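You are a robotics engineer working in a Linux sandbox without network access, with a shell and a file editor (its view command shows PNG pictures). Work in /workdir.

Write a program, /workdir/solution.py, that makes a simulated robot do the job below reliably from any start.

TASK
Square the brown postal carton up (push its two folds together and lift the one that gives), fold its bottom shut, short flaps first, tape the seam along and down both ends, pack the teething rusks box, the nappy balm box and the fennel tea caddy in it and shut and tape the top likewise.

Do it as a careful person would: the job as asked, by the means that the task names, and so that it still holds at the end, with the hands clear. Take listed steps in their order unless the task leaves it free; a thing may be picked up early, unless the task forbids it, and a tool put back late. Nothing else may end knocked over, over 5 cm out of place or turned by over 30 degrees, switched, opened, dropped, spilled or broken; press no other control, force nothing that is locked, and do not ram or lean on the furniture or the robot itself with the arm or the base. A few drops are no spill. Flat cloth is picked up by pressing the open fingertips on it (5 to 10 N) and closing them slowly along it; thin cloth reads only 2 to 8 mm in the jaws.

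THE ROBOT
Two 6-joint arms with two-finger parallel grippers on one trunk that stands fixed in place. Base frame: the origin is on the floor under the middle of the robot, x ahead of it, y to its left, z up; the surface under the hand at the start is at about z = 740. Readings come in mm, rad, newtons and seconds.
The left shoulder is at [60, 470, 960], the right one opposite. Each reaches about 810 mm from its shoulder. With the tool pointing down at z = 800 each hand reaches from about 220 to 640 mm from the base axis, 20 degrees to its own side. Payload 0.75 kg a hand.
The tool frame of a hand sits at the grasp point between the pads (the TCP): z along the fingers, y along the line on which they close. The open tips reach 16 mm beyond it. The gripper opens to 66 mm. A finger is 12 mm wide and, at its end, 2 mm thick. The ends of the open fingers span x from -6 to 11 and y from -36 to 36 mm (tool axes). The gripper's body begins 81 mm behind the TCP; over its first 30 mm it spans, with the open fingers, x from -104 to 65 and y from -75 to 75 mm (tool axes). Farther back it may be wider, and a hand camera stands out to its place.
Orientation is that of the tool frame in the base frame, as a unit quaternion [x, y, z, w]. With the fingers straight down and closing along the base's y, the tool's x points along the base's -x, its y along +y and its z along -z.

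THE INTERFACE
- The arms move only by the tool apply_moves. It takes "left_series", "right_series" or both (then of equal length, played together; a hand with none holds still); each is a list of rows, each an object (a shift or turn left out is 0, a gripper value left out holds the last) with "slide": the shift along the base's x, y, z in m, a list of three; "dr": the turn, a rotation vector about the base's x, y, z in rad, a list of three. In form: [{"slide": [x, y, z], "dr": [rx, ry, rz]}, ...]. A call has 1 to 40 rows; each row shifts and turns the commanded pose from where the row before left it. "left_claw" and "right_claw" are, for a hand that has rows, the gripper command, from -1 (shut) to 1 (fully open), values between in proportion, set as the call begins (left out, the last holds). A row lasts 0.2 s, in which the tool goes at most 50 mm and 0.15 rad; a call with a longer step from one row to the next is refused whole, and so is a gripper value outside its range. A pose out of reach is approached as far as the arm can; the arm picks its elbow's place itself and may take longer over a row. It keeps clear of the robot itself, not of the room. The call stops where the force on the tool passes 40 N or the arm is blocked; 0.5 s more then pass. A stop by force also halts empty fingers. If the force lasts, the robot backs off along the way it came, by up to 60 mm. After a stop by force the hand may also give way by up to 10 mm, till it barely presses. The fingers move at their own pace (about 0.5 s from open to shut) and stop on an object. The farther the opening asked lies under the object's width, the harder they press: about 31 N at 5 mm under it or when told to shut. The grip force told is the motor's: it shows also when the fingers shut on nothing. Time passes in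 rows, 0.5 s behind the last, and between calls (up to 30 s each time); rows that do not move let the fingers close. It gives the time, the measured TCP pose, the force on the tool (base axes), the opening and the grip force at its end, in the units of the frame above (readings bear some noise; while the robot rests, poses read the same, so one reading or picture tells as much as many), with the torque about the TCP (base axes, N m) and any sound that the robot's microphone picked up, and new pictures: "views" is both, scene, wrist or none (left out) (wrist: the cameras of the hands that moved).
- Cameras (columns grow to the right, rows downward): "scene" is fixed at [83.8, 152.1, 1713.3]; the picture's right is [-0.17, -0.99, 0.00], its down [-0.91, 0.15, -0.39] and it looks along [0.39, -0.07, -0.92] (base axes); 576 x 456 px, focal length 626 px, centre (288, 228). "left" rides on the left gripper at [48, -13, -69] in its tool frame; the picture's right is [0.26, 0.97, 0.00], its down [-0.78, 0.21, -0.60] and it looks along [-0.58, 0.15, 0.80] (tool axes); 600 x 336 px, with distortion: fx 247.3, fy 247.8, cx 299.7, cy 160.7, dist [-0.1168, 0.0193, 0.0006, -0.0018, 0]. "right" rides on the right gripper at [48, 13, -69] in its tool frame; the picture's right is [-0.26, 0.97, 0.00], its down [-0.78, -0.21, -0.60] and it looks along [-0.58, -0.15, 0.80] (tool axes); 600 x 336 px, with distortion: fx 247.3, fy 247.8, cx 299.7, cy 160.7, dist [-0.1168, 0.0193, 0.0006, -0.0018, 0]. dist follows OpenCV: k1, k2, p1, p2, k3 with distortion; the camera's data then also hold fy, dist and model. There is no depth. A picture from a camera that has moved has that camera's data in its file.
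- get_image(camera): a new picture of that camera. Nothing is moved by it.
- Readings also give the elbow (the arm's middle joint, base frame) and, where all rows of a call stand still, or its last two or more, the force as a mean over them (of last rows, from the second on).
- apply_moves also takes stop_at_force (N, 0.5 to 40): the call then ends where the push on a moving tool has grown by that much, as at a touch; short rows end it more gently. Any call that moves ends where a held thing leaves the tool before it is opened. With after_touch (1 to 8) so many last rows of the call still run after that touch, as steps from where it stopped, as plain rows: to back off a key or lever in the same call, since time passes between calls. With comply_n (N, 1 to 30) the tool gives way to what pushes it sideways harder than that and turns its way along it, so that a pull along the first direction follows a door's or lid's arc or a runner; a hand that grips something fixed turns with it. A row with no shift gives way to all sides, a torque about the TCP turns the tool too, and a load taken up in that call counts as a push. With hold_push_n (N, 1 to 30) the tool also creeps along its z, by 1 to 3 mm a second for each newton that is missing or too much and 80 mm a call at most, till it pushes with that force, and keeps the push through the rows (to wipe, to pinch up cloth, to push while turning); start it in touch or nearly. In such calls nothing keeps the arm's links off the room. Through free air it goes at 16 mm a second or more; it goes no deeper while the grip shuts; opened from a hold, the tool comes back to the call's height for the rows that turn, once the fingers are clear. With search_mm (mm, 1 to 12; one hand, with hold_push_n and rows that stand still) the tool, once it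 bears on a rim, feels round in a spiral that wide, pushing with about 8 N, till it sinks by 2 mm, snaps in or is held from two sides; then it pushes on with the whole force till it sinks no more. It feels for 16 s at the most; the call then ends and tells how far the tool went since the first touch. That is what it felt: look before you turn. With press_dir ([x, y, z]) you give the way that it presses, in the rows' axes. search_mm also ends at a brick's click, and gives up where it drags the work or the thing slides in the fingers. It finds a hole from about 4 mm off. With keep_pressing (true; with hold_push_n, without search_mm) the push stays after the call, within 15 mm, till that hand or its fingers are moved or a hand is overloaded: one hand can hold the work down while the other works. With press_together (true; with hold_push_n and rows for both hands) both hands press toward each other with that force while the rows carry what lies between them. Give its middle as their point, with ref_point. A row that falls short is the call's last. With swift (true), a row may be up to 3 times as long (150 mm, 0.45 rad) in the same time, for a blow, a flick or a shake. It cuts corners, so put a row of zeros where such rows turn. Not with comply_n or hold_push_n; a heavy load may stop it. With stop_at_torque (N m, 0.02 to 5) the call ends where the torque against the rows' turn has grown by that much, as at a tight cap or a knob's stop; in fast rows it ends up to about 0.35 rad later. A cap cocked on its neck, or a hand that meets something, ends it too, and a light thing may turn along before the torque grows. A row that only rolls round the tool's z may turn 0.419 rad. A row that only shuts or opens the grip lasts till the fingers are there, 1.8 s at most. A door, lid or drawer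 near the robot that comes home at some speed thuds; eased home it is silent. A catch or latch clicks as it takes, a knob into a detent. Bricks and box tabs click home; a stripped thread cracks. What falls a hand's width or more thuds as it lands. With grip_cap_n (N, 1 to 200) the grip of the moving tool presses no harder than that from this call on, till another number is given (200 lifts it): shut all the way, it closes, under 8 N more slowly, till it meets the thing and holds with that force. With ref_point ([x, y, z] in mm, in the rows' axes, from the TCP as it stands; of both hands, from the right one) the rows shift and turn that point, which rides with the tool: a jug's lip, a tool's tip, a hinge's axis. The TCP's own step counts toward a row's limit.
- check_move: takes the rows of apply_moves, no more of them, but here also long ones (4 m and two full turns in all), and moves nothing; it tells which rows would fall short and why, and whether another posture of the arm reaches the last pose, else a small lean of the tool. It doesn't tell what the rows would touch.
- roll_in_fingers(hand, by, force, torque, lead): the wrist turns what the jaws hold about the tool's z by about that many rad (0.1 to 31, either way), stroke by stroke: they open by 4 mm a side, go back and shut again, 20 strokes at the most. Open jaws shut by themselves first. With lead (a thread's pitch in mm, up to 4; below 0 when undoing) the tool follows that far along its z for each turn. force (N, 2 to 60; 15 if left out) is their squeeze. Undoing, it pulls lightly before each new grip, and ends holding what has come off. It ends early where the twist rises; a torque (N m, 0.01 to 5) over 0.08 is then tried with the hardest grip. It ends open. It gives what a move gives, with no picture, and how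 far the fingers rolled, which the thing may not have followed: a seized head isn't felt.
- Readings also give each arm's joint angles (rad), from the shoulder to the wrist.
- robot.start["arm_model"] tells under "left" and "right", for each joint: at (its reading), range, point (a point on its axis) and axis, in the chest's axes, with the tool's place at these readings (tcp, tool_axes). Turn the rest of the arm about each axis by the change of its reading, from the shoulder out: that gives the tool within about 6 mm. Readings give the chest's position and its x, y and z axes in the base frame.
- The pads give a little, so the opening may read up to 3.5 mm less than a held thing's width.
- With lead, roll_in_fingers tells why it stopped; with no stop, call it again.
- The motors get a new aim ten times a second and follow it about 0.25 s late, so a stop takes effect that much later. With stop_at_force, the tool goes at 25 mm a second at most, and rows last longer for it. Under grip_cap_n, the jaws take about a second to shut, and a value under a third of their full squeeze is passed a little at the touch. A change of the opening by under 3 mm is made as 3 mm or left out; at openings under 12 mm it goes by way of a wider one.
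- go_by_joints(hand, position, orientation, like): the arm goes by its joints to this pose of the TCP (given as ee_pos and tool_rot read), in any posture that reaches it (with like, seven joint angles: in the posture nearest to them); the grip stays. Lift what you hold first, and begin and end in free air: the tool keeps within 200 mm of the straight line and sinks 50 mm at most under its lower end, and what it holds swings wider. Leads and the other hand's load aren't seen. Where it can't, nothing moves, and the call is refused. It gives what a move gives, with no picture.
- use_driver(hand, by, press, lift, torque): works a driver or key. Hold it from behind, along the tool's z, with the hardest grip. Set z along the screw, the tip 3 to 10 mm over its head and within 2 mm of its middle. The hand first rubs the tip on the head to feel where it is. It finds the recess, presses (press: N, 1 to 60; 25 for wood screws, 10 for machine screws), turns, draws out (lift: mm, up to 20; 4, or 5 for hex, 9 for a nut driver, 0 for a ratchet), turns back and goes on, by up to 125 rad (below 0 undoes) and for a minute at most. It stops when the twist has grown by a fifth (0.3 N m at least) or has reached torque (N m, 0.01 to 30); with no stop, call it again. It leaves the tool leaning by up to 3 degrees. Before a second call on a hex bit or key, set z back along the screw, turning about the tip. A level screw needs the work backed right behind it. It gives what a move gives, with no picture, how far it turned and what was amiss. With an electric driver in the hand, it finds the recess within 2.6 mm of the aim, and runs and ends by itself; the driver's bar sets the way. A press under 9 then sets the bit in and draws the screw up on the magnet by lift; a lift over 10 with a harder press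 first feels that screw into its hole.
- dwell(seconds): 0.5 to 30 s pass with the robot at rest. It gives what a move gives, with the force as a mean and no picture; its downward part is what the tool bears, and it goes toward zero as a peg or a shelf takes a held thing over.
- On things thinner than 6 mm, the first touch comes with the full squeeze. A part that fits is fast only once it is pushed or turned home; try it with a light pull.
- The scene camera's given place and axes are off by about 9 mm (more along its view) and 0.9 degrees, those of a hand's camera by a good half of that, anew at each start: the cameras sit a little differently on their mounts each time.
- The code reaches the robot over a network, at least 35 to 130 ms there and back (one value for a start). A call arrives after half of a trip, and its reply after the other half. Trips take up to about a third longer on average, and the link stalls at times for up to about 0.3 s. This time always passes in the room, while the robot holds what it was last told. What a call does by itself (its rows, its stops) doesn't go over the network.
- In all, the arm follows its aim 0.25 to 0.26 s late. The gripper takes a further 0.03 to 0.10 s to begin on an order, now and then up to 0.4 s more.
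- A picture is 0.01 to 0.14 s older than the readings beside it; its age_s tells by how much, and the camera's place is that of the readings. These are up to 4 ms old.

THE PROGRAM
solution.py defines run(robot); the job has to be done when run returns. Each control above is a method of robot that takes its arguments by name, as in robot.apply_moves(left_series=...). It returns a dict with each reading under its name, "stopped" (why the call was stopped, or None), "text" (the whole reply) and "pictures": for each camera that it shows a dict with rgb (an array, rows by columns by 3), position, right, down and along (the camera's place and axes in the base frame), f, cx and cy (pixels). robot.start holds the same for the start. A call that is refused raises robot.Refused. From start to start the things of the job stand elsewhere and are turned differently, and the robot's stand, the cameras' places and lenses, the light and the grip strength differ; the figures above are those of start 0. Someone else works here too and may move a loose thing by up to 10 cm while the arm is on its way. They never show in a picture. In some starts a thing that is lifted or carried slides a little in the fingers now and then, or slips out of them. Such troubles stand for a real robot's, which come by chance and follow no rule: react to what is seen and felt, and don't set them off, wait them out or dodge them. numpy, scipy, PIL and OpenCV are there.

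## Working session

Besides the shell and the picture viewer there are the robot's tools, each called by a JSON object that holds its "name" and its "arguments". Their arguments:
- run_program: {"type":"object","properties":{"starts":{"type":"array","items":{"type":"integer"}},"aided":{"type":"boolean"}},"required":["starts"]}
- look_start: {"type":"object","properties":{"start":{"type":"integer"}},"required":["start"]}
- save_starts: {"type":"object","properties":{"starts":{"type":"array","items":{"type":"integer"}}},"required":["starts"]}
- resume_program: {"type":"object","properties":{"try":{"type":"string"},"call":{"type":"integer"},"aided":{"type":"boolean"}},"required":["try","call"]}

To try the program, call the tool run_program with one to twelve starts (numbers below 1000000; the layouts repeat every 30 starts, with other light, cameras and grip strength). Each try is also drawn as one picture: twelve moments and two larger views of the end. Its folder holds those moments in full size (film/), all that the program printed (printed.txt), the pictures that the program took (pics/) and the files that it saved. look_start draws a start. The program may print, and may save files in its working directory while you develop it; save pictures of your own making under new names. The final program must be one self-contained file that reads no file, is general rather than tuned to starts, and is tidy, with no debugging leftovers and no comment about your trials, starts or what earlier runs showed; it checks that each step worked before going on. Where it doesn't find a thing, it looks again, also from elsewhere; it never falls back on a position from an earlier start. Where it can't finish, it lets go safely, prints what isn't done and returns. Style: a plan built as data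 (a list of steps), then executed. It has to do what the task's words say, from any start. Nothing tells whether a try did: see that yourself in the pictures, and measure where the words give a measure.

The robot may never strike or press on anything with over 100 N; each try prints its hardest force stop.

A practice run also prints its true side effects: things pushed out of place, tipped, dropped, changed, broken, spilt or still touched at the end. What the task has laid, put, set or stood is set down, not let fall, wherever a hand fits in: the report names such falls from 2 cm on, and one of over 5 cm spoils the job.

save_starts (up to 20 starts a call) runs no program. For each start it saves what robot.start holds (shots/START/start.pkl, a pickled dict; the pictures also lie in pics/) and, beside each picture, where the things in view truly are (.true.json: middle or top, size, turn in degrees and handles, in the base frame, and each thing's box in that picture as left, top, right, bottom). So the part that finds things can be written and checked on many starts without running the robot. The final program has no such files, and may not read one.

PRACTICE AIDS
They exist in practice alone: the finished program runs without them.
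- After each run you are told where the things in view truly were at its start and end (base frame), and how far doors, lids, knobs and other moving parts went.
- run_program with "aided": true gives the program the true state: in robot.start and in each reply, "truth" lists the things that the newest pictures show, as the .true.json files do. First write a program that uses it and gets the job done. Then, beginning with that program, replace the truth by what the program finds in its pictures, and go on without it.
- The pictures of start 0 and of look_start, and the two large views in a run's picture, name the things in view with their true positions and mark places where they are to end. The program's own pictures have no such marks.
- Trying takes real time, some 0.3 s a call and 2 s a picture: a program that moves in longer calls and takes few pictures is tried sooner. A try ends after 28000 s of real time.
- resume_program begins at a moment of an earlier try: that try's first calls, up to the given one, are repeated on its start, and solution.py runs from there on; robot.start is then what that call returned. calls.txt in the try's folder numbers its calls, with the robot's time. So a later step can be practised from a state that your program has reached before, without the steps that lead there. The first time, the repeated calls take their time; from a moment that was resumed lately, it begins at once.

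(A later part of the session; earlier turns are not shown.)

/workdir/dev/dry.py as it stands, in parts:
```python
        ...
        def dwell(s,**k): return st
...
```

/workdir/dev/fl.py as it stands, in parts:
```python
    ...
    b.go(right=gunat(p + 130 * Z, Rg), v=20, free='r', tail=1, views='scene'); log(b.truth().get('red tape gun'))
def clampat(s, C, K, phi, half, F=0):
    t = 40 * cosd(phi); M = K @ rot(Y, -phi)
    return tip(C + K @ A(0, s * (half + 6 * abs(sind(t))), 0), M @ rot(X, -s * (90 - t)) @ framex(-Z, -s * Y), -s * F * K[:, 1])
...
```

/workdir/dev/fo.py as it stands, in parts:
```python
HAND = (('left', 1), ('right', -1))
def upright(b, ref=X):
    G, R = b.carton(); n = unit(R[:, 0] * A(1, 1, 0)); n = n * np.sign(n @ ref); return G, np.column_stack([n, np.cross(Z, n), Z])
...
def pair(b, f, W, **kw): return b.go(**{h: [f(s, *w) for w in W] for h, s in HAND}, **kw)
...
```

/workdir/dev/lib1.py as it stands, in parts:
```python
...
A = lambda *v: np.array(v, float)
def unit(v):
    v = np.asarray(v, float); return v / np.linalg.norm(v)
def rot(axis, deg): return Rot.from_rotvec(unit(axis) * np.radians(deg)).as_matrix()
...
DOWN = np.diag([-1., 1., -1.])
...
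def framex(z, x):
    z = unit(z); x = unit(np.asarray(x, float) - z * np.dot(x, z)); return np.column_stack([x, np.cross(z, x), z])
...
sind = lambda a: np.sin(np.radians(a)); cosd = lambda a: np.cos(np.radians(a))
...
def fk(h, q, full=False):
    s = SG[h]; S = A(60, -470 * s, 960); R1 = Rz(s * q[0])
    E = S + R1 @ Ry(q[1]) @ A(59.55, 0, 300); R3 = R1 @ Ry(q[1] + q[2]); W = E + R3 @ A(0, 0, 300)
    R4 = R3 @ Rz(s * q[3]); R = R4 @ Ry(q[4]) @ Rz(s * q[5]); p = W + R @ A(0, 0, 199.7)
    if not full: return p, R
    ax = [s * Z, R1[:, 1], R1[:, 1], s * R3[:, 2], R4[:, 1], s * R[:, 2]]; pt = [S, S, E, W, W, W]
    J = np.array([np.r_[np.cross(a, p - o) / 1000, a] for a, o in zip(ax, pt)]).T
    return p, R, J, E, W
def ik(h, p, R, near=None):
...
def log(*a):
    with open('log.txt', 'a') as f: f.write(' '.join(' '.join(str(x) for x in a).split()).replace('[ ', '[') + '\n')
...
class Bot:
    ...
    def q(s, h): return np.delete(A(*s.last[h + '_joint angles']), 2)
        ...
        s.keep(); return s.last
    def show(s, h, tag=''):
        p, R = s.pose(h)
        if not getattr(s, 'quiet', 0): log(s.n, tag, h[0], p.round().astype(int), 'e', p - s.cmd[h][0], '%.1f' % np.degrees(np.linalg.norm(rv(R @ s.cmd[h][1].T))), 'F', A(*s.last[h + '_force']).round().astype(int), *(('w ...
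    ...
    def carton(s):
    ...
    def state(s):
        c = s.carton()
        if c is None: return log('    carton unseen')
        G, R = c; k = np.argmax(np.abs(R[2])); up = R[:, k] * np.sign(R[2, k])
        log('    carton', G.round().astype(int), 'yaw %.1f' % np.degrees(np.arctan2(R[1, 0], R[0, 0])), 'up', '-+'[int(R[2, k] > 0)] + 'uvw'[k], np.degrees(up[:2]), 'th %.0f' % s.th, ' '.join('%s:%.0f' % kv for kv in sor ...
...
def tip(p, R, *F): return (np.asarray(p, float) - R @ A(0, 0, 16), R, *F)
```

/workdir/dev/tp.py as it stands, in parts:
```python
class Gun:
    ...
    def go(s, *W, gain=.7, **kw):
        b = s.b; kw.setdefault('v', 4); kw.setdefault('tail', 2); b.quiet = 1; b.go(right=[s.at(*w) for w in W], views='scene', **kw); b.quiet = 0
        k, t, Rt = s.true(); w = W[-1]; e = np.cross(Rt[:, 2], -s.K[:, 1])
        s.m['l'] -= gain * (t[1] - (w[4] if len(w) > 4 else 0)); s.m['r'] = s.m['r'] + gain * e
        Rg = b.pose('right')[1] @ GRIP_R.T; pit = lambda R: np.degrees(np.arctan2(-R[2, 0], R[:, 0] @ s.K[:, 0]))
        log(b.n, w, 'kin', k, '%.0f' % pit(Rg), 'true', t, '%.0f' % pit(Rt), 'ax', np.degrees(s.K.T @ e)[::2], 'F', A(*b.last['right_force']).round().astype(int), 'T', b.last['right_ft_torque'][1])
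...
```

{"name": "resume_program", "arguments": {"try": "053_start5", "call": 115, "aided": true}}

```text
start 5: the program ran to its end; ended at 427 s after 14 calls; force stops 3, the hardest at 42 N; side effects: none; picture: runs/054_start5/film.png
truly, at the start (base frame, mm): brown postal carton middle [446.0, 0.0, 742.0], turned -89.0 degrees; teething rusks box middle [556.0, 310.0, 779.0], turned -95.0 degrees; brown postal carton inside top [401.0, -1.0, 828.0], turned -89.0 degrees; nappy balm box middle [382.0, 325.0, 761.0], turned -91.0 degrees; fennel tea caddy middle [469.0, 317.0, 780.0], turned -95.0 degrees; brown postal carton front bottom flap middle [352.0, -2.0, 742.0], turned to 0.0 degrees (shut 90.0, open 0.0); brown postal carton left bottom flap middle [355.0, 33.0, 749.0], turned to 0.0 degrees (shut 90.0, open 0.0); brown postal carton back bottom flap middle [356.0, -172.0, 752.0], turned to 0.0 degrees (shut 90.0, open 0.0); brown postal carton left wall middle [445.0, 35.0, 749.0], turned to 2.0 degrees (shut 90.0, open 0.0); brown postal carton back wall middle [450.0, -170.0, 752.0], turned to 178.0 degrees (shut 90.0, open 0.0); brown postal carton left top flap middle [535.0, 38.0, 749.0], turned to 0.0 degrees (shut 90.0, open 0.0); brown postal carton front top flap middle [540.0, 3.0, 742.0], turned to 0.0 degrees (shut 90.0, open 0.0); brown postal carton back top flap middle [544.0, -167.0, 752.0], turned to 0.0 degrees (shut 90.0, open 0.0); cream goods tray middle [471.0, 317.0, 747.0], turned -95.0 degrees
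truly, at the end (base frame, mm): brown postal carton middle [439.0, 140.0, 876.0], turned -180.0 degrees; teething rusks box middle [556.0, 310.0, 779.0], turned -95.0 degrees; brown postal carton inside top [440.0, 54.0, 921.0], turned -180.0 degrees; nappy balm box middle [382.0, 325.0, 761.0], turned -91.0 degrees; fennel tea caddy middle [469.0, 317.0, 780.0], turned -95.0 degrees; brown postal carton front bottom flap middle [439.0, 97.0, 926.0], turned to 90.9 degrees (shut 90.0, open 0.0); brown postal carton back bottom flap middle [441.0, 10.0, 927.0], turned to 90.5 degrees (shut 90.0, open 0.0); brown postal carton back wall middle [441.0, -33.0, 876.0], turned to 89.7 degrees (shut 90.0, open 0.0); brown postal carton right bottom flap middle [360.0, 53.0, 914.0], turned to 101.9 degrees (shut 90.0, open 0.0); brown postal carton right wall middle [318.0, 53.0, 876.0], turned to 90.3 degrees (shut 90.0, open 0.0); brown postal carton left bottom flap middle [519.0, 54.0, 916.0], turned to 99.7 degrees (shut 90.0, open 0.0); brown postal carton back top flap middle [441.0, -33.0, 783.0], turned to -0.0 degrees (shut 90.0, open 0.0); brown postal carton left wall middle [562.0, 54.0, 876.0], turned to 90.3 degrees (shut 90.0, open 0.0); brown postal carton right top flap middle [318.0, 53.0, 786.0], turned to -0.0 degrees (shut 90.0, open 0.0); cream goods tray middle [471.0, 317.0, 747.0], turned -95.0 degrees; red tape gun middle [548.0, -419.0, 769.0], turned 9.0 degrees
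truly, parts that move: brown postal carton front bottom flap turns from 90 (shut) to 0 (open) degrees: 0 at the start, 0 to 91.1 on the way, 90.9 at the end; brown postal carton left bottom flap turns from 90 (shut) to 0 (open) degrees: 0 at the start, 0 to 104.3 on the way, 99.7 at the end; brown postal carton back bottom flap turns from 90 (shut) to 0 (open) degrees: 0 at the start, 0 to 91 on the way, 90.5 at the end; brown postal carton left wall turns from 90 (shut) to 0 (open) degrees: 2 at the start, 2 to 90.4 on the way, 90.3 at the end; brown postal carton back wall turns from 90 (shut) to 0 (open) degrees: 178 at the start, 89.6 to 178 on the way, 89.7 at the end; brown postal carton left top flap turns from 90 (shut) to 0 (open) degrees: 0 at the start, 0 to 0 on the way, 0 at the end; brown postal carton front top flap turns from 90 (shut) to 0 (open) degrees: 0 at the start, 0 to 0 on the way, 0 at the end; brown postal carton back top flap turns from 90 (shut) to 0 (open) degrees: 0 at the start, -3.6 to 0 on the way, -0 at the end
```

```bash
cd /workdir; dev/L; dev/S scene 8 4 0.6
```

```text
1 r [548 -470 1031] e [-0.2 -3.5 1.8] 0.4 F [1 -1 -1]
2 r [502 -443 771] e [6. -0. 0.3] 2.1 F [0 0 12]
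gun [7.3 -6.9 -0.2] h [6. 3.5 -0.7] 9.0 3 [734.0, 808.0] w 21.7 []
3 r [499 -444 766] e [2.8 -0.8 -5.1] 1.8 F [2 0 4]
gun [10.1 -6. 3.5] h [8.6 3.9 6.4] 9.0 0 [740.0, 798.0] w 52.6 []
4 r [496 -444 892] e [-0.2 -1. -8.7] 1.1 F [1 0 -6]
{'name': 'red tape gun', 'centre': [548.0, -419.0, 769.0], 'size': [307.0, 125.0, 58.0], 'yaw': 9.0, 'tilt': 0, 'foot_top_z': [740.0, 798.0], 'handles': [[458.0, -451.0, 769.0]]}
5 r [401 -282 1050] e [0.9 -2. -0.5] 0.6 F [-7 -4 -4]
6 l [397 60 857] e [0.6 0.6 0.5] 0.1 F [-6 5 3]
6 r [418 -192 857] e [0.2 0.3 0.2] 0.6 F [-7 -2 3]
7 l [404 40 859] e [5.5 2. 2.6] 0.8 F [-3 15 0]
7 r [420 -174 859] e [3.7 -2.6 2.5] 0.6 F [-2 -14 -1]
carton [407 -68 876] yaw -177.2 up -v [0.1 0. ] th 90 bb:91 fb:91 lb:102 rb:105
8 l [403 39 931] e [4.6 1.7 -4.2] 0.9 F [2 9 -7]
8 r [418 -172 938] e [2.3 -0.5 2.4] 1.4 F [1 -10 -6]
carton [407 -72 885] yaw -177.2 up -v [-0.3 5.6] th 90 bb:91 fb:91 lb:102 rb:104
9 l [380 94 929] e [-4.6 -5. 3.7] 0.9 F [-8 9 8]
9 r [399 -113 934] e [5.3 -2.9 8.8] 1.4 F [-6 -11 10]
carton [413 -11 874] yaw -173.6 up -v [-0.1 1.3] th 90 bb:91 bt:-4 fb:91 lb:101 rb:104
10 l [371 152 938] e [-0.7 -7.1 3. ] 2.5 F [10 1 -2]
10 r [373 -45 938] e [0.8 4.3 2.7] 2.1 F [11 2 -3]
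carton [421 50 876] yaw -178.0 up -v [0. 0.] th 90 bb:91 fb:91 lb:100 rb:103
STOP stopped in row 5 (left hand): the force on the tool passed its limit at 42 N (the readings are from after the stop); the commanded pose is now the measured one
11 l [385 156 933] e [13.1 -3.1 80.9] 6.1 F [-1 0 0]
11 r [381 -44 936] e [9.4 6. 84. ] 5.5 F [-1 -2 2]
carton [432 52 876] yaw -179.4 up -v [-0. 0.1] th 90 bb:91 fb:91 lb:100 rb:103
STOP stopped in row 13 (left hand): the force on the tool passed its limit at 40 N (the readings are from after the stop); the commanded pose is now the measured one
12 l [394 158 929] e [21.6 -1.4 99.8] 9.9 F [-2 2 2]
12 r [387 -42 936] e [14.6 7.7 107. ] 8.3 F [0 -2 4]
carton [439 53 876] yaw 179.8 up -v [0. 0.1] th 90 bb:91 fb:91 lb:100 rb:102
STOP stopped in row 16 (right hand): the force on the tool passed its limit at 40 N (the readings are from after the stop); the commanded pose is now the measured one
13 l [386 165 873] e [14.5 -16.4 35.7] 4.5 F [2 -2 -3]
13 r [388 -35 936] e [16.1 35.8 98.6] 10.5 F [2 0 1]
14 l [376 238 1041] e [4.4 -2.7 8.4] 1.5 F [1 -2 -4]
14 r [374 -129 1041] e [2.1 2.5 8.3] 1.0 F [1 1 -5]
carton [440 54 876] yaw -179.7 up -v [0.1 0. ] th 90 bb:90 fb:91 lb:100 rb:102
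```

View /workdir/pics/a.png

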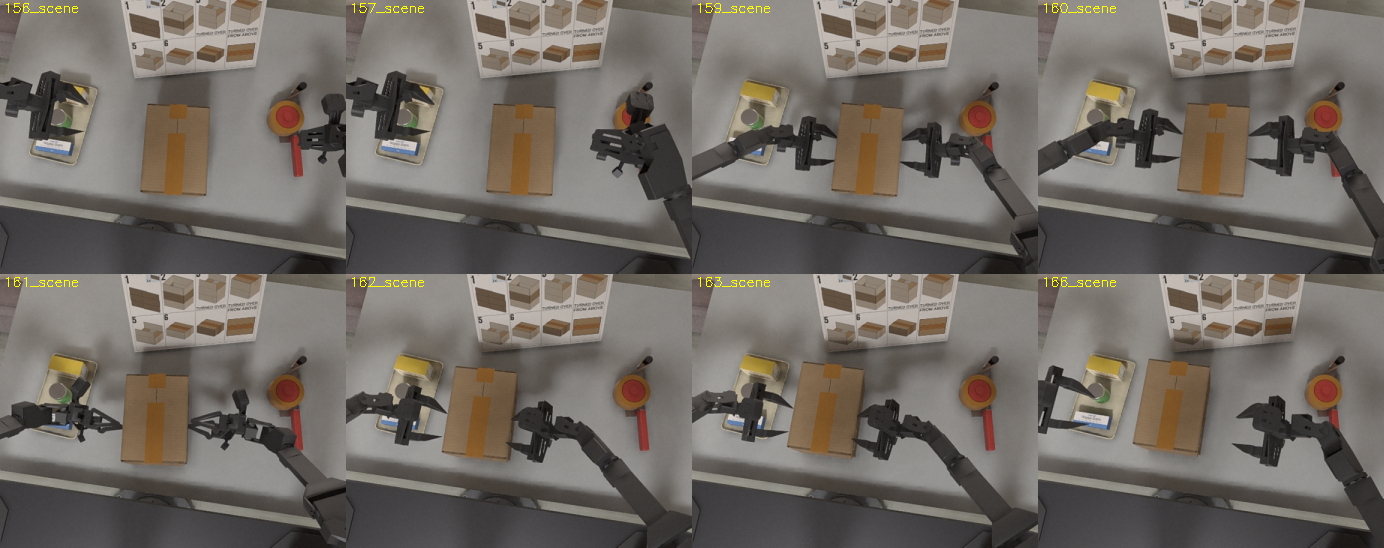

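```bash
cd /workdir; cat > dev/m.py <<'E'
def cl(s, C, K, t, half, F=0):
    return tip(C + K @ A(0, s * (half + 6 * abs(sind(t))), 0), K @ rot(X, -s * (90 - t)) @ framex(-Z, -s * Y), -s * F * K[:, 1])
def run(robot):
    b = Bot(robot)
    G, K = upright(b); C = G - 10 * Z
    pair(b, cl, [(C + 170 * Z, K, 40, 150), (C + 20 * Z, K, 40, 125)], left_claw=.9, right_claw=.9, free='lr', tail=1)
    for t, F in ((40, 9), (40, 18), (10, 9), (10, 18)):
        b.quiet = 1; G, K = upright(b); C = G - 10 * Z; log('---', t, F)
        pair(b, cl, [(C, K, t, 110)], free='lr', tail=1); b.quiet = 0
        pair(b, cl, [(C, K, t, 88.5), (C, K, t, 88.5, F)], v=5, fr=1.5, tail=1, views='scene'); b.state()
        pair(b, cl, [(C + 25 * Z, K, t, 88.5, F)], v=2, tail=1, views='scene'); b.state()
        b.last = b.r.dwell(seconds=4); b.state(); b.quiet = 1
        pair(b, cl, [(C, K, t, 88.5, F), (C, K, t, 88.5), (C, K, t, 110)], v=5, views='scene')
E
dev/R 054 120
```

```text
(no output)
```

{"name": "resume_program", "arguments": {"try": "054_start5", "call": 120, "aided": true}}

```text
start 5: the program ran to its end; ended at 464 s after 21 calls; force stops 0; side effects: none; picture: runs/055_start5/film.png
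truly, at the start (base frame, mm): brown postal carton middle [446.0, 0.0, 742.0], turned -89.0 degrees; teething rusks box middle [556.0, 310.0, 779.0], turned -95.0 degrees; brown postal carton inside top [401.0, -1.0, 828.0], turned -89.0 degrees; nappy balm box middle [382.0, 325.0, 761.0], turned -91.0 degrees; fennel tea caddy middle [469.0, 317.0, 780.0], turned -95.0 degrees; brown postal carton front bottom flap middle [352.0, -2.0, 742.0], turned to 0.0 degrees (shut 90.0, open 0.0); brown postal carton left bottom flap middle [355.0, 33.0, 749.0], turned to 0.0 degrees (shut 90.0, open 0.0); brown postal carton back bottom flap middle [356.0, -172.0, 752.0], turned to 0.0 degrees (shut 90.0, open 0.0); brown postal carton left wall middle [445.0, 35.0, 749.0], turned to 2.0 degrees (shut 90.0, open 0.0); brown postal carton back wall middle [450.0, -170.0, 752.0], turned to 178.0 degrees (shut 90.0, open 0.0); brown postal carton left top flap middle [535.0, 38.0, 749.0], turned to 0.0 degrees (shut 90.0, open 0.0); brown postal carton front top flap middle [540.0, 3.0, 742.0], turned to 0.0 degrees (shut 90.0, open 0.0); brown postal carton back top flap middle [544.0, -167.0, 752.0], turned to 0.0 degrees (shut 90.0, open 0.0); cream goods tray middle [471.0, 317.0, 747.0], turned -95.0 degrees
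truly, at the end (base frame, mm): brown postal carton middle [412.0, 17.0, 876.0], turned 178.0 degrees; teething rusks box middle [556.0, 310.0, 779.0], turned -95.0 degrees; brown postal carton inside top [408.0, -70.0, 921.0], turned 178.0 degrees; nappy balm box middle [382.0, 325.0, 761.0], turned -91.0 degrees; fennel tea caddy middle [469.0, 317.0, 780.0], turned -95.0 degrees; brown postal carton back wall middle [406.0, -157.0, 876.0], turned to 89.7 degrees (shut 90.0, open 0.0); brown postal carton back bottom flap middle [408.0, -114.0, 927.0], turned to 90.3 degrees (shut 90.0, open 0.0); brown postal carton front bottom flap middle [410.0, -26.0, 927.0], turned to 90.8 degrees (shut 90.0, open 0.0); brown postal carton back top flap middle [406.0, -156.0, 783.0], turned to 1.2 degrees (shut 90.0, open 0.0); brown postal carton left bottom flap middle [488.0, -74.0, 916.0], turned to 99.1 degrees (shut 90.0, open 0.0); brown postal carton right bottom flap middle [330.0, -66.0, 916.0], turned to 99.6 degrees (shut 90.0, open 0.0); brown postal carton left wall middle [531.0, -75.0, 876.0], turned to 90.3 degrees (shut 90.0, open 0.0); brown postal carton right wall middle [287.0, -65.0, 876.0], turned to 90.3 degrees (shut 90.0, open 0.0); brown postal carton right top flap middle [287.0, -65.0, 787.0], turned to 0.0 degrees (shut 90.0, open 0.0); red tape gun middle [548.0, -419.0, 769.0], turned 9.0 degrees; cream goods tray middle [471.0, 317.0, 747.0], turned -95.0 degrees
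truly, parts that move: brown postal carton front bottom flap turns from 90 (shut) to 0 (open) degrees: 0 at the start, 0 to 91 on the way, 90.8 at the end; brown postal carton left bottom flap turns from 90 (shut) to 0 (open) degrees: 0 at the start, 0 to 102.1 on the way, 99.1 at the end; brown postal carton back bottom flap turns from 90 (shut) to 0 (open) degrees: 0 at the start, 0 to 90.7 on the way, 90.3 at the end; brown postal carton left wall turns from 90 (shut) to 0 (open) degrees: 2 at the start, 2 to 90.3 on the way, 90.3 at the end; brown postal carton back wall turns from 90 (shut) to 0 (open) degrees: 178 at the start, 89.7 to 178 on the way, 89.7 at the end; brown postal carton left top flap turns from 90 (shut) to 0 (open) degrees: 0 at the start, 0 to 0 on the way, 0 at the end; brown postal carton front top flap turns from 90 (shut) to 0 (open) degrees: 0 at the start, 0 to 0 on the way, 0 at the end; brown postal carton back top flap turns from 90 (shut) to 0 (open) degrees: 0 at the start, 0 to 1.2 on the way, 1.2 at the end
```

```bash
cd /workdir; dev/L
```

```text
1 l [396 73 896] e [0.3 -0.6 -0.5] 0.2 F [1 0 4]
1 r [420 -208 897] e [1. -0.6 0.9] 0.3 F [2 0 3]
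--- 40 9
3 l [403 40 880] e [5. 2. 3.8] 0.9 F [-4 16 2]
3 r [419 -173 880] e [3. -2.1 3.1] 0.9 F [-4 -14 1]
carton [407 -68 876] yaw -177.4 up -v [0.1 0.1] th 90 bb:91 fb:91 lb:102 rb:105
4 l [403 40 898] e [5.1 2.8 -3.2] 0.7 F [0 10 -8]
4 r [419 -172 903] e [3.2 -1.1 1.7] 1.4 F [1 -11 -6]
carton [407 -67 878] yaw -177.3 up -v [-0. 0.9] th 90 bb:91 fb:91 lb:102 rb:104
carton [407 -67 878] yaw -177.4 up -v [-0. 0.9] th 90 bb:91 fb:91 lb:101 rb:104
--- 40 18
7 l [411 41 882] e [9.3 4.2 5.8] 1.6 F [2 22 -3]
7 r [415 -172 886] e [3.9 0.8 9.3] 2.5 F [-2 -24 1]
carton [407 -66 881] yaw -179.6 up -v [0. 2.9] th 90 bb:91 fb:91 lb:101 rb:103
8 l [411 41 897] e [8.6 4.4 -4.1] 1.5 F [2 18 -9]
8 r [416 -170 913] e [4.9 2.3 11.6] 3.2 F [1 -20 -4]
carton [407 -68 886] yaw -179.2 up -v [-0.1 6.7] th 90 bb:91 fb:91 lb:100 rb:103
carton [407 -68 886] yaw -179.5 up -v [-0.1 6.7] th 90 bb:90 fb:91 lb:100 rb:102
--- 10 9
11 l [409 38 871] e [3.3 0.8 2. ] 0.8 F [-1 11 0]
11 r [408 -172 871] e [0.7 1.7 2.1] 0.7 F [-2 -10 1]
carton [408 -69 878] yaw 179.2 up -v [-0. -0.] th 90 bb:90 fb:91 lb:100 rb:102
12 l [407 39 889] e [1.3 1.4 -4.9] 0.7 F [9 2 -10]
12 r [406 -170 895] e [-1. 3. 0.6] 0.7 F [6 -6 -7]
carton [406 -69 898] yaw 179.0 up -v [-0.1 1.9] th 90 bb:90 fb:91 lb:99 rb:101
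carton [406 -69 899] yaw 179.0 up -v [0. 1.8] th 90 bb:90 fb:91 lb:99 rb:101
--- 10 18
15 l [413 36 874] e [4.5 0.2 5.5] 1.1 F [-4 22 0]
15 r [406 -172 874] e [0.9 2.1 5.4] 1.2 F [-5 -21 1]
carton [410 -70 881] yaw 177.8 up -v [-0. -0.2] th 90 bb:90 fb:91 lb:99 rb:100
16 l [412 37 889] e [3.7 0.8 -5.4] 0.7 F [11 10 -11]
16 r [406 -171 898] e [0.8 3.4 4.5] 1.3 F [6 -15 -6]
carton [409 -70 900] yaw 177.7 up -v [0.6 3.2] th 90 bb:90 fb:91 lb:99 rb:100
carton [408 -70 900] yaw 177.7 up -v [0.7 3.1] th 90 bb:90 fb:91 lb:99 rb:100
```

```bash
cd /workdir
python3 - <<'E'
s=open('dev/fl.py').read()
i=s.index('def clampat')
s=s[:i]+'''def clampat(s, C, K, phi, half, F=0, t=None):
    if t is None: t = np.interp(phi, [0, 40, 100, 180], [8, 0, 0, -28])
    return tip(C + K @ A(0, s * (half + 6 * abs(sind(t))), 0), K @ rot(Y, -phi) @ rot(X, -s * (90 - t)) @ framex(-Z, -s * Y), -s * F * K[:, 1])
def flip(b, E=A(400, -75, 0), psi=0):
    G, K = upright(b); C = G - 10 * Z; y0 = np.degrees(np.arctan2(K[1, 0], K[0, 0])); K1 = rot(Z, psi); E = A(*E[:2], 802.25)
    pair(b, clampat, [(C + 170 * Z, K, 0, 150, 0, 40), (C + 20 * Z, K, 0, 115, 0, 25), (C, K, 0, 105)], left_claw=.9, right_claw=.9, free='lr', tail=1)
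    pair(b, clampat, [(C, K, 0, 88.5), (C, K, 0, 88.5, 10)], v=5, fr=1.5, tail=1, views='scene'); b.state()
    P = lambda t: (A(*C[:2], 935) * (1 - t) + A(*E[:2], 935) * t, rot(Z, y0 + (psi - y0) * t), 180 * t, 88.5, 10)
    pair(b, clampat, [P(0)], v=10, tail=1, views='scene'); b.state()
    for t0 in (0, .5): pair(b, clampat, [P(t) for t in t0 + np.linspace(0, .5, 10)[1:]], v=10, w=.09, tail=1, views='scene'); b.state()
    pair(b, clampat, [(E + 20 * Z, K1, 180, 88.5, 10)], v=12, tail=1, views='scene'); b.state()
    pair(b, clampat, [(E - 3 * Z, K1, 180, 88.5, 10)], v=4, tail=1); b.state()
    pair(b, clampat, [(E, K1, 180, 88.5, 0), (E + 5 * Z, K1, 180, 110)], v=5, fr=1.5)
    pair(b, clampat, [(E + 60 * Z, K1, 180, 140), (E + 200 * Z, K1, 180, 170)], free='lr', views='scene'); b.state()
'''
open('dev/fl.py','w').write(s)
E
cat > dev/m.py <<'E'
def run(robot):
    b = Bot(robot); b.more = 1
    flip(b)
E
dev/R 054 120
```

```text
(no output)
```

{"name": "resume_program", "arguments": {"try": "054_start5", "call": 120, "aided": true}}

```text
start 5: the program ran to its end; ended at 430 s after 9 calls; force stops 1, the hardest at 40 N; side effects: none; picture: runs/056_start5/film.png
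truly, at the start (base frame, mm): brown postal carton middle [446.0, 0.0, 742.0], turned -89.0 degrees; teething rusks box middle [556.0, 310.0, 779.0], turned -95.0 degrees; brown postal carton inside top [401.0, -1.0, 828.0], turned -89.0 degrees; nappy balm box middle [382.0, 325.0, 761.0], turned -91.0 degrees; fennel tea caddy middle [469.0, 317.0, 780.0], turned -95.0 degrees; brown postal carton front bottom flap middle [352.0, -2.0, 742.0], turned to 0.0 degrees (shut 90.0, open 0.0); brown postal carton left bottom flap middle [355.0, 33.0, 749.0], turned to 0.0 degrees (shut 90.0, open 0.0); brown postal carton back bottom flap middle [356.0, -172.0, 752.0], turned to 0.0 degrees (shut 90.0, open 0.0); brown postal carton left wall middle [445.0, 35.0, 749.0], turned to 2.0 degrees (shut 90.0, open 0.0); brown postal carton back wall middle [450.0, -170.0, 752.0], turned to 178.0 degrees (shut 90.0, open 0.0); brown postal carton left top flap middle [535.0, 38.0, 749.0], turned to 0.0 degrees (shut 90.0, open 0.0); brown postal carton front top flap middle [540.0, 3.0, 742.0], turned to 0.0 degrees (shut 90.0, open 0.0); brown postal carton back top flap middle [544.0, -167.0, 752.0], turned to 0.0 degrees (shut 90.0, open 0.0); cream goods tray middle [471.0, 317.0, 747.0], turned -95.0 degrees
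truly, at the end (base frame, mm): brown postal carton middle [416.0, -131.0, 792.0], turned -3.0 degrees; teething rusks box middle [556.0, 310.0, 779.0], turned -95.0 degrees; brown postal carton inside top [411.0, -218.0, 748.0], turned -3.0 degrees; nappy balm box middle [382.0, 325.0, 761.0], turned -91.0 degrees; fennel tea caddy middle [469.0, 317.0, 780.0], turned -95.0 degrees; brown postal carton back top flap middle [407.0, -267.0, 863.0], turned to 62.6 degrees (shut 90.0, open 0.0); brown postal carton front top flap middle [416.0, -132.0, 886.0], turned to 0.7 degrees (shut 90.0, open 0.0); brown postal carton right top flap middle [532.0, -225.0, 882.0], turned to 0.1 degrees (shut 90.0, open 0.0); brown postal carton left top flap middle [288.0, -211.0, 882.0], turned to -0.1 degrees (shut 90.0, open 0.0); brown postal carton right wall middle [532.0, -225.0, 792.0], turned to 90.3 degrees (shut 90.0, open 0.0); brown postal carton left wall middle [288.0, -211.0, 792.0], turned to 90.3 degrees (shut 90.0, open 0.0); brown postal carton back bottom flap middle [407.0, -262.0, 742.0], turned to 90.5 degrees (shut 90.0, open 0.0); brown postal carton right bottom flap middle [489.0, -223.0, 753.0], turned to 100.3 degrees (shut 90.0, open 0.0); brown postal carton left bottom flap middle [331.0, -214.0, 752.0], turned to 98.5 degrees (shut 90.0, open 0.0); brown postal carton front bottom flap middle [413.0, -175.0, 742.0], turned to 90.8 degrees (shut 90.0, open 0.0); red tape gun middle [548.0, -419.0, 769.0], turned 9.0 degrees
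truly, parts that move: brown postal carton front bottom flap turns from 90 (shut) to 0 (open) degrees: 0 at the start, 0 to 91 on the way, 90.8 at the end; brown postal carton left bottom flap turns from 90 (shut) to 0 (open) degrees: 0 at the start, 0 to 102.1 on the way, 98.5 at the end; brown postal carton back bottom flap turns from 90 (shut) to 0 (open) degrees: 0 at the start, 0 to 90.7 on the way, 90.5 at the end; brown postal carton left wall turns from 90 (shut) to 0 (open) degrees: 2 at the start, 2 to 90.3 on the way, 90.3 at the end; brown postal carton back wall turns from 90 (shut) to 0 (open) degrees: 178 at the start, 89.7 to 178 on the way, 89.7 at the end; brown postal carton left top flap turns from 90 (shut) to 0 (open) degrees: 0 at the start, -0.1 to 0 on the way, -0.1 at the end; brown postal carton front top flap turns from 90 (shut) to 0 (open) degrees: 0 at the start, -0.7 to 2.1 on the way, 0.7 at the end; brown postal carton back top flap turns from 90 (shut) to 0 (open) degrees: 0 at the start, 0 to 112 on the way, 62.6 at the end
```

```bash
cd /workdir; dev/L; dev/S scene 6 3 0.75
```

```text
1 l [398 55 870] e [1.2 0. 1.4] 0.5 F [-5 3 6] w 63.1 q [34 39 110 120 64 26]
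1 r [419 -189 870] e [1.4 -1.3 1.1] 0.7 F [-7 -1 4] w 62.7 q [13 38 111 92 79 31]
2 l [401 38 872] e [2.7 -0.2 3.3] 0.6 F [-6 14 2] w 63.1 q [36 40 107 123 63 27]
2 r [416 -170 870] e [-0.3 1.5 1.8] 0.6 F [-2 -11 2] w 62.7 q [15 39 111 95 78 30]
carton [408 -69 879] yaw -176.4 up -v [-0.1 -0.5] th 90 bb:91 fb:91 lb:102 rb:105
3 l [399 38 932] e [0.6 -0.5 -5.1] 0.8 F [7 3 -8] w 63.1 q [36 30 109 118 58 36]
3 r [415 -170 937] e [-0.9 1.8 -0.4] 0.9 F [9 -6 -7] w 62.7 q [15 29 112 93 78 40]
carton [406 -70 942] yaw -176.1 up -v [0.4 2.2] th 90 bb:91 fb:91 lb:102 rb:104
4 l [399 33 933] e [0.3 -0.4 -2.1] 0.3 F [-5 11 1] w 63.1 q [36 35 107 122 67 -58]
4 r [407 -175 931] e [-0.9 0.5 -3.6] 0.9 F [9 -7 -8] w 62.7 q [15 31 116 100 83 -57]
carton [402 -75 933] yaw 103.5 up -u [0.5 -1.9] th 90 bb:91 fb:91 lb:101 rb:104
5 l [384 14 945] e [-15.5 -16.3 2.2] 2.9 F [9 -7 -5] w 63.1 q [40 26 99 86 46 -113]
5 r [389 -164 946] e [-10.9 16.7 4. ] 2.6 F [9 3 -4] w 62.7 q [21 15 117 81 59 -124]
carton [396 -86 792] yaw 2.6 up +v [-0. 0.] th 90 bb:91 fb:91 ft:2 lb:100 rb:102
STOP stopped in row 8 (right hand): the force on the tool passed its limit at 40 N (the readings are from after the stop); the commanded pose is now the measured one
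6 l [382 14 880] e [-18.3 -16.3 50.5] 2.9 F [4 -3 -5] w 63.1 q [40 33 100 94 45 -124]
6 r [388 -146 922] e [-12.1 34.2 92.6] 8.5 F [0 1 -1] w 62.9 q [23 21 117 89 60 -139]
carton [396 -97 806] yaw 2.6 up +v [0.4 -9.8] th 90 bb:91 bt:36 fb:91 lb:100 rb:102
>> heard thud
7 l [390 8 839] e [-9.8 -22.3 32.5] 4.6 F [-6 6 4] w 63.1 q [40 40 99 104 46 -139]
7 r [394 -156 836] e [-5.9 24.7 28.7] 6.2 F [-7 -2 13] w 62.1 q [21 33 117 94 59 -151]
carton [402 -151 792] yaw 0.7 up +v [0. 0.] th 90 bb:90 bt:109 fb:91 lb:99 rb:101
8 l [406 49 832] e [5.5 -2.9 17.2] 2.4 F [8 -6 -7] w 63.1 q [35 39 103 101 47 -140]
8 r [402 -193 836] e [2. 9. 20.8] 4.3 F [3 3 5] w 62.3 q [16 31 119 90 59 -151]
9 l [407 109 1028] e [7. -2.6 18.7] 2.5 F [1 -2 -6] w 63.1 q [28 11 104 74 54 -105]
9 r [404 -259 1020] e [4.2 2.9 10.6] 1.1 F [0 1 -6] w 62.7 q [6 4 115 68 72 -114]
carton [410 -218 792] yaw -3.4 up +v [0. 0.] th 90 bb:90 bt:63 fb:91 lb:98 rb:100
```

View /workdir/pics/a.png

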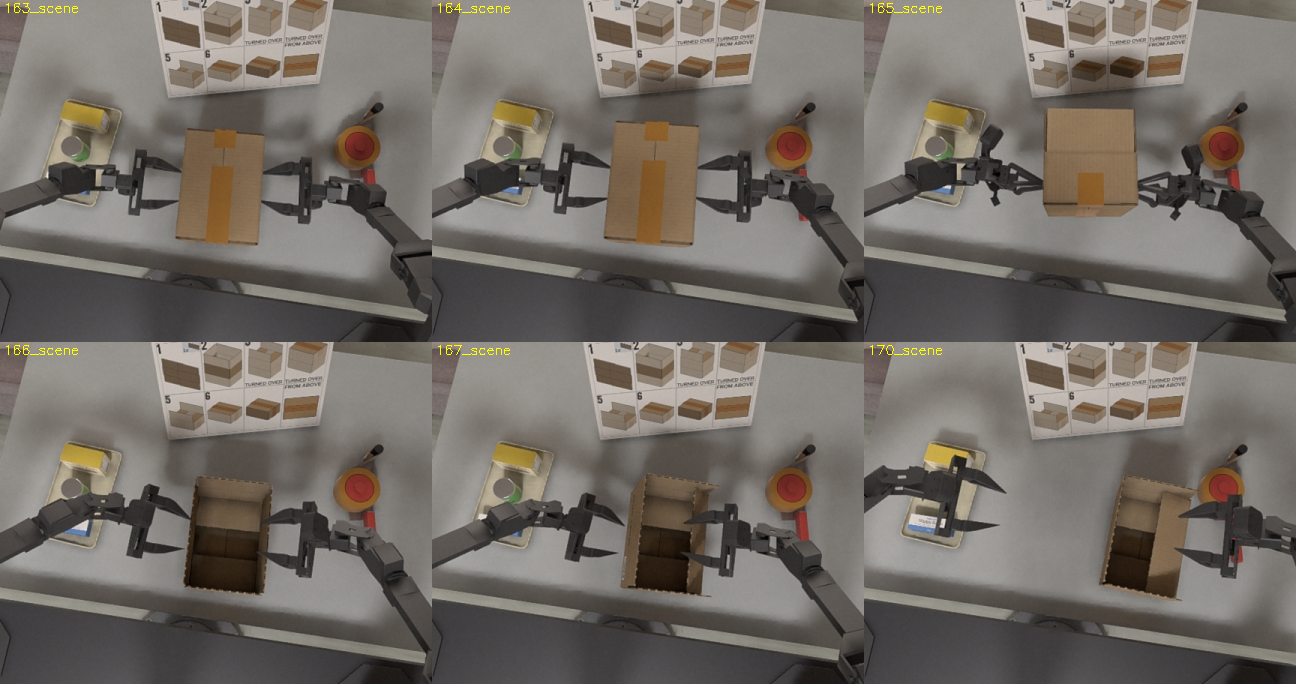

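```bash
cd /workdir
python3 - <<'E'
s=open('dev/fl.py').read()
i=s.index('def clampat')
s=s[:i]+'''def clampat(s, C, K, phi, half, F=0, t=0):
    return tip(C + K @ A(0, s * half, 0), K @ rot(Y, phi) @ rot(X, -s * (90 - t)) @ framex(-Z, s * Y), -s * F * K[:, 1])
def tipover(b, E=A(410, -20, 0)):
    G, K = upright(b); C = G - 25 * K[:, 0]; y0 = np.degrees(np.arctan2(K[1, 0], K[0, 0])); K1 = np.eye(3); E = A(*E[:2], 740 + 123.5 + 25)
    pair(b, clampat, [(C + 170 * Z, K, 0, 150, 0, 40), (C + 20 * Z, K, 0, 115, 0, 15), (C, K, 0, 105)], left_claw=.9, right_claw=.9, free='lr', tail=1)
    pair(b, clampat, [(C, K, 0, 88.5), (C, K, 0, 88.5, 10)], v=5, fr=1.5, tail=1, views='scene'); b.state()
    P = lambda t: (A(*(C + (E - C) * t)[:2], 740 + 148.5 * sind(90 * t) + 136.5 * cosd(90 * t) + 15), rot(Z, y0 * (1 - t)), 90 * t, 88.5, 10)
    for t0 in (0, .5): pair(b, clampat, [P(t) for t in t0 + np.linspace(0, .5, 6)], v=10, w=.07, tail=1, views='scene'); b.state()
    pair(b, clampat, [(E - 3 * Z, K1, 90, 88.5, 10)], v=4, tail=1); b.state()
    pair(b, clampat, [(E, K1, 90, 88.5, 0), (E, K1, 90, 110)], v=5, fr=1.5)
    pair(b, clampat, [(E + 60 * Z, K1, 90, 140)], free='lr', views='scene'); b.state()
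def upend(b, E=A(372, 45, 0), top=52):
    G, R = b.carton(); v = -unit(R[:, 1] * A(1, 1, 0)); K = np.column_stack([v, np.cross(Z, v), Z]); y0 = np.degrees(np.arctan2(v[1], v[0]))
    def f(s, P, M, back=0, a=0, out=0):
        Q = rot(X, -s * a); R = Q @ DOWN
        return tip(P + M @ (A(45, s * (86.75 + out), 50.5) + Q @ A(0, 0, 60 + back)), M @ R)
    M0 = K @ rot(Y, -90)
    b.go(**{h: (A(300, s * 260 - 20, 1000), rot(Y, -45) @ DOWN) for h, s in HAND}, left_claw=.3, right_claw=.3, free='lr')
    pair(b, f, [(G + 30 * Z, M0, 70, 0, 60), (G + 10 * Z, M0, 60)], free='lr', tail=1)
    pair(b, f, [(G, M0, 45)], free='lr', tail=1, v=10)
    pair(b, f, [(G, M0, 0)], v=8, tail=1, views='both'); b.state()
    pair(b, f, [(G, M0, 0)], left_claw=-1, right_claw=-1, tail=4); b.state()
    P = lambda t: (A(*(G + (E - G) * t)[:2], 740 + 52.25 * sind(90 * t) + 123.5 * cosd(90 * t) + 20), rot(Z, y0 * (1 - t)) @ rot(Y, 90 * t - 90))
    for t0 in (0, .5): pair(b, f, [P(t) for t in t0 + np.linspace(0, .5, 6)], v=12, w=.06, tail=1, views='scene'); b.state()
    P, M = P(1); P = P - 19 * Z
    pair(b, f, [(P, M)], v=4, tail=1); b.state()
    pair(b, f, [(P, M, 0, a) for a in np.linspace(0, top, 7)], v=10, w=.06, tail=4, views='scene'); b.state(); a = .57 * (top - 10)
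    pair(b, f, [(P, M, 0, a) for a in np.linspace(top, a, 4)], v=10, w=.06, tail=1); b.state()
    pair(b, f, [(P, M, 0, a)], left_claw=.2, right_claw=.2, tail=2)
    pair(b, f, [(P, M, 60, a), (P, M, 110, a, 40)], v=20, tail=1, free='lr', views='scene'); b.state()
'''
open('dev/fl.py','w').write(s)
E
cat > dev/m.py <<'E'
def run(robot):
    b = Bot(robot); b.more = 1
    tipover(b)
    if hasattr(type(robot), 'dry'): b.carton = lambda: (A(410, -20, 863.5), np.column_stack([Z, -X, -Y]))
    upend(b)
E
dev/R 054 120 v | cut -c1-100
```

```text
1 l [372 52 876] w 65.9 q [37 41 114 129 74 -161]
1 r [392 -189 876] w 52.6 q [13 40 116 98 87 -157]
2 l [373 35 876] w 65.9 q [38 42 112 130 72 -160]
2 r [391 -173 876] w 52.6 q [16 40 116 100 86 -156]
3 l [392 60 957] w 65.9 q [33 30 112 119 69 -102]
3 r [400 -149 957] w 52.6 q [19 28 116 104 80 -100]
4 l [410 84 904] w 65.9 q [28 39 109 114 75 -61]
4 r [410 -124 904] w 52.6 q [23 37 113 110 79 -62]
5 l [410 84 886] w 65.9 q [28 42 108 115 76 -63]
5 r [410 -124 886] w 52.6 q [23 40 112 110 80 -64]
6 l [410 106 888] w 65.9 q [25 40 110 112 78 -63]
6 r [410 -146 888] w 52.6 q [20 39 114 108 81 -64]
7 l [410 136 948] w 65.9 q [21 29 115 107 78 -56]
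7 r [410 -176 948] w 52.6 q [15 28 118 103 82 -57]
!! joints left [341.2 201. 980.7] [36.7 -11.7 133.4 53.5 17.8 -9.2] [40.7 -14.2 133.5 21.9 15.9 22.1
8 l [300 240 1000] w 65.9 q [67 -16 130 -51 57 93]
8 r [300 -280 1000] w 52.6 q [63 -23 136 -50 55 89]
9 l [224 67 918] w 65.9 q [95 37 107 -86 93 144]
9 r [224 -107 918] w 52.6 q [96 33 117 -85 93 150]
10 l [238 67 908] w 65.9 q [93 39 107 -88 92 146]
10 r [238 -107 908] w 52.6 q [93 35 117 -87 92 151]
11 l [284 67 908] w 65.9 q [87 39 107 -93 88 146]
11 r [284 -107 908] w 52.6 q [86 35 117 -93 88 151]
12 l [284 67 908] w 65.9 q [87 39 107 -93 88 146]
12 r [284 -107 908] w 52.6 q [86 35 117 -93 88 151]
13 l [333 99 1006] w 65.9 q [70 10 99 -48 63 91]
13 r [333 -74 1006] w 52.6 q [72 14 93 -48 65 90]
14 l [417 132 939] w 65.9 q [43 29 72 0 79 43]
14 r [417 -42 939] w 52.6 q [50 46 41 0 93 50]
15 l [417 132 920] w 65.9 q [43 30 74 0 76 43]
15 r [417 -42 920] w 52.6 q [50 46 45 0 89 50]
16 l [417 192 891] w 65.9 q [19 20 113 70 53 -30]
16 r [417 -102 891] w 52.6 q [31 26 104 72 45 -21]
17 l [417 163 913] w 65.9 q [32 19 97 25 54 19]
17 r [417 -73 913] w 52.6 q [42 28 81 21 56 32]
18 l [417 163 913] w 65.9 q [32 19 97 25 54 19]
18 r [417 -73 913] w 52.6 q [42 28 81 21 56 32]
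19 l [417 247 1014] w 65.9 q [22 6 95 23 71 16]
19 r [417 -157 1014] w 52.6 q [33 14 84 21 70 28]
```

```bash
cd /workdir; python3 - <<'E'
s=open('dev/lib1.py').read()
s=s.replace("""    def show(s, h""","""    def swing(s, left=None, right=None, **kw):
        T = {}
        for h, t in (('left', left), ('right', right)):
            if t is not None:
                q0 = ik(h, *s.cmd[h], s.q(h)); q1 = ik(h, *t[:2], A(0, 0, 0, 0, 1.5, 0))
                if q1[4] < 0: q1 = ik(h, *t[:2], q1 + A(0, 0, 0, np.pi, 0, np.pi))
                q1[3:] = (q1[3:] + np.pi) % (2 * np.pi) - np.pi; T[h] = (q0, q1)
        n = 2 + int(max(np.abs(a - c).max() for a, c in T.values()) / .2)
        return s.go(**{h: [fk(h, a + (c - a) * t) for t in np.linspace(0, 1, n)[1:]] for h, (a, c) in T.items()}, **kw)
    def show(s, h""")
open('dev/lib1.py','w').write(s)
s=open('dev/fl.py').read()
s=s.replace("b.go(**{h: (A(300, s * 260 - 20, 1000)","b.swing(**{h: (A(300, s * 260 - 20, 1000)")
s=s.replace("""    pair(b, clampat, [(C + 170 * Z, K, 0, 150, 0, 40), (C + 20""","""    b.swing(**{h: clampat(s, C + 170 * Z, K, 0, 170, 0, 40) for h, s in HAND})
    pair(b, clampat, [(C + 20""")
open('dev/fl.py','w').write(s)
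E
sed -i 's/b.more = 1/b.more = 0/' dev/m.py; dev/R 054 120
```

```text
(no output)
```

{"name": "resume_program", "arguments": {"try": "054_start5", "call": 120, "aided": true}}

```text
start 5: the program ran to its end; ended at 458 s after 20 calls; force stops 0; side effects: none; picture: runs/057_start5/film.png
truly, at the start (base frame, mm): brown postal carton middle [446.0, 0.0, 742.0], turned -89.0 degrees; teething rusks box middle [556.0, 310.0, 779.0], turned -95.0 degrees; brown postal carton inside top [401.0, -1.0, 828.0], turned -89.0 degrees; nappy balm box middle [382.0, 325.0, 761.0], turned -91.0 degrees; fennel tea caddy middle [469.0, 317.0, 780.0], turned -95.0 degrees; brown postal carton front bottom flap middle [352.0, -2.0, 742.0], turned to 0.0 degrees (shut 90.0, open 0.0); brown postal carton left bottom flap middle [355.0, 33.0, 749.0], turned to 0.0 degrees (shut 90.0, open 0.0); brown postal carton back bottom flap middle [356.0, -172.0, 752.0], turned to 0.0 degrees (shut 90.0, open 0.0); brown postal carton left wall middle [445.0, 35.0, 749.0], turned to 2.0 degrees (shut 90.0, open 0.0); brown postal carton back wall middle [450.0, -170.0, 752.0], turned to 178.0 degrees (shut 90.0, open 0.0); brown postal carton left top flap middle [535.0, 38.0, 749.0], turned to 0.0 degrees (shut 90.0, open 0.0); brown postal carton front top flap middle [540.0, 3.0, 742.0], turned to 0.0 degrees (shut 90.0, open 0.0); brown postal carton back top flap middle [544.0, -167.0, 752.0], turned to 0.0 degrees (shut 90.0, open 0.0); cream goods tray middle [471.0, 317.0, 747.0], turned -95.0 degrees
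truly, at the end (base frame, mm): brown postal carton middle [368.0, 128.0, 792.0], turned -1.0 degrees; teething rusks box middle [556.0, 310.0, 779.0], turned -95.0 degrees; brown postal carton inside top [366.0, 41.0, 748.0], turned -1.0 degrees; nappy balm box middle [382.0, 325.0, 761.0], turned -91.0 degrees; fennel tea caddy middle [469.0, 317.0, 780.0], turned -95.0 degrees; brown postal carton front top flap middle [368.0, 144.0, 883.0], turned to -22.1 degrees (shut 90.0, open 0.0); brown postal carton back top flap middle [363.0, -64.0, 882.0], turned to -24.9 degrees (shut 90.0, open 0.0); brown postal carton right top flap middle [487.0, 38.0, 882.0], turned to 0.1 degrees (shut 90.0, open 0.0); brown postal carton back wall middle [363.0, -46.0, 792.0], turned to 89.8 degrees (shut 90.0, open 0.0); cream goods tray middle [471.0, 317.0, 747.0], turned -95.0 degrees; brown postal carton left top flap middle [244.0, 44.0, 882.0], turned to 0.6 degrees (shut 90.0, open 0.0); brown postal carton right wall middle [487.0, 38.0, 792.0], turned to 90.2 degrees (shut 90.0, open 0.0); brown postal carton front bottom flap middle [367.0, 85.0, 742.0], turned to 90.8 degrees (shut 90.0, open 0.0); brown postal carton back bottom flap middle [364.0, -3.0, 742.0], turned to 90.5 degrees (shut 90.0, open 0.0); brown postal carton right bottom flap middle [445.0, 39.0, 753.0], turned to 99.4 degrees (shut 90.0, open 0.0); brown postal carton left wall middle [244.0, 44.0, 792.0], turned to 90.2 degrees (shut 90.0, open 0.0)
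truly, parts that move: brown postal carton front bottom flap turns from 90 (shut) to 0 (open) degrees: 0 at the start, 0 to 91 on the way, 90.8 at the end; brown postal carton left bottom flap turns from 90 (shut) to 0 (open) degrees: 0 at the start, 0 to 102.1 on the way, 98.2 at the end; brown postal carton back bottom flap turns from 90 (shut) to 0 (open) degrees: 0 at the start, 0 to 90.7 on the way, 90.5 at the end; brown postal carton left wall turns from 90 (shut) to 0 (open) degrees: 2 at the start, 2 to 90.3 on the way, 90.2 at the end; brown postal carton back wall turns from 90 (shut) to 0 (open) degrees: 178 at the start, 89.7 to 178 on the way, 89.8 at the end; brown postal carton left top flap turns from 90 (shut) to 0 (open) degrees: 0 at the start, 0 to 0.6 on the way, 0.6 at the end; brown postal carton front top flap turns from 90 (shut) to 0 (open) degrees: 0 at the start, -48.1 to 0.9 on the way, -22.1 at the end; brown postal carton back top flap turns from 90 (shut) to 0 (open) degrees: 0 at the start, -53.8 to 1.5 on the way, -24.9 at the end
```

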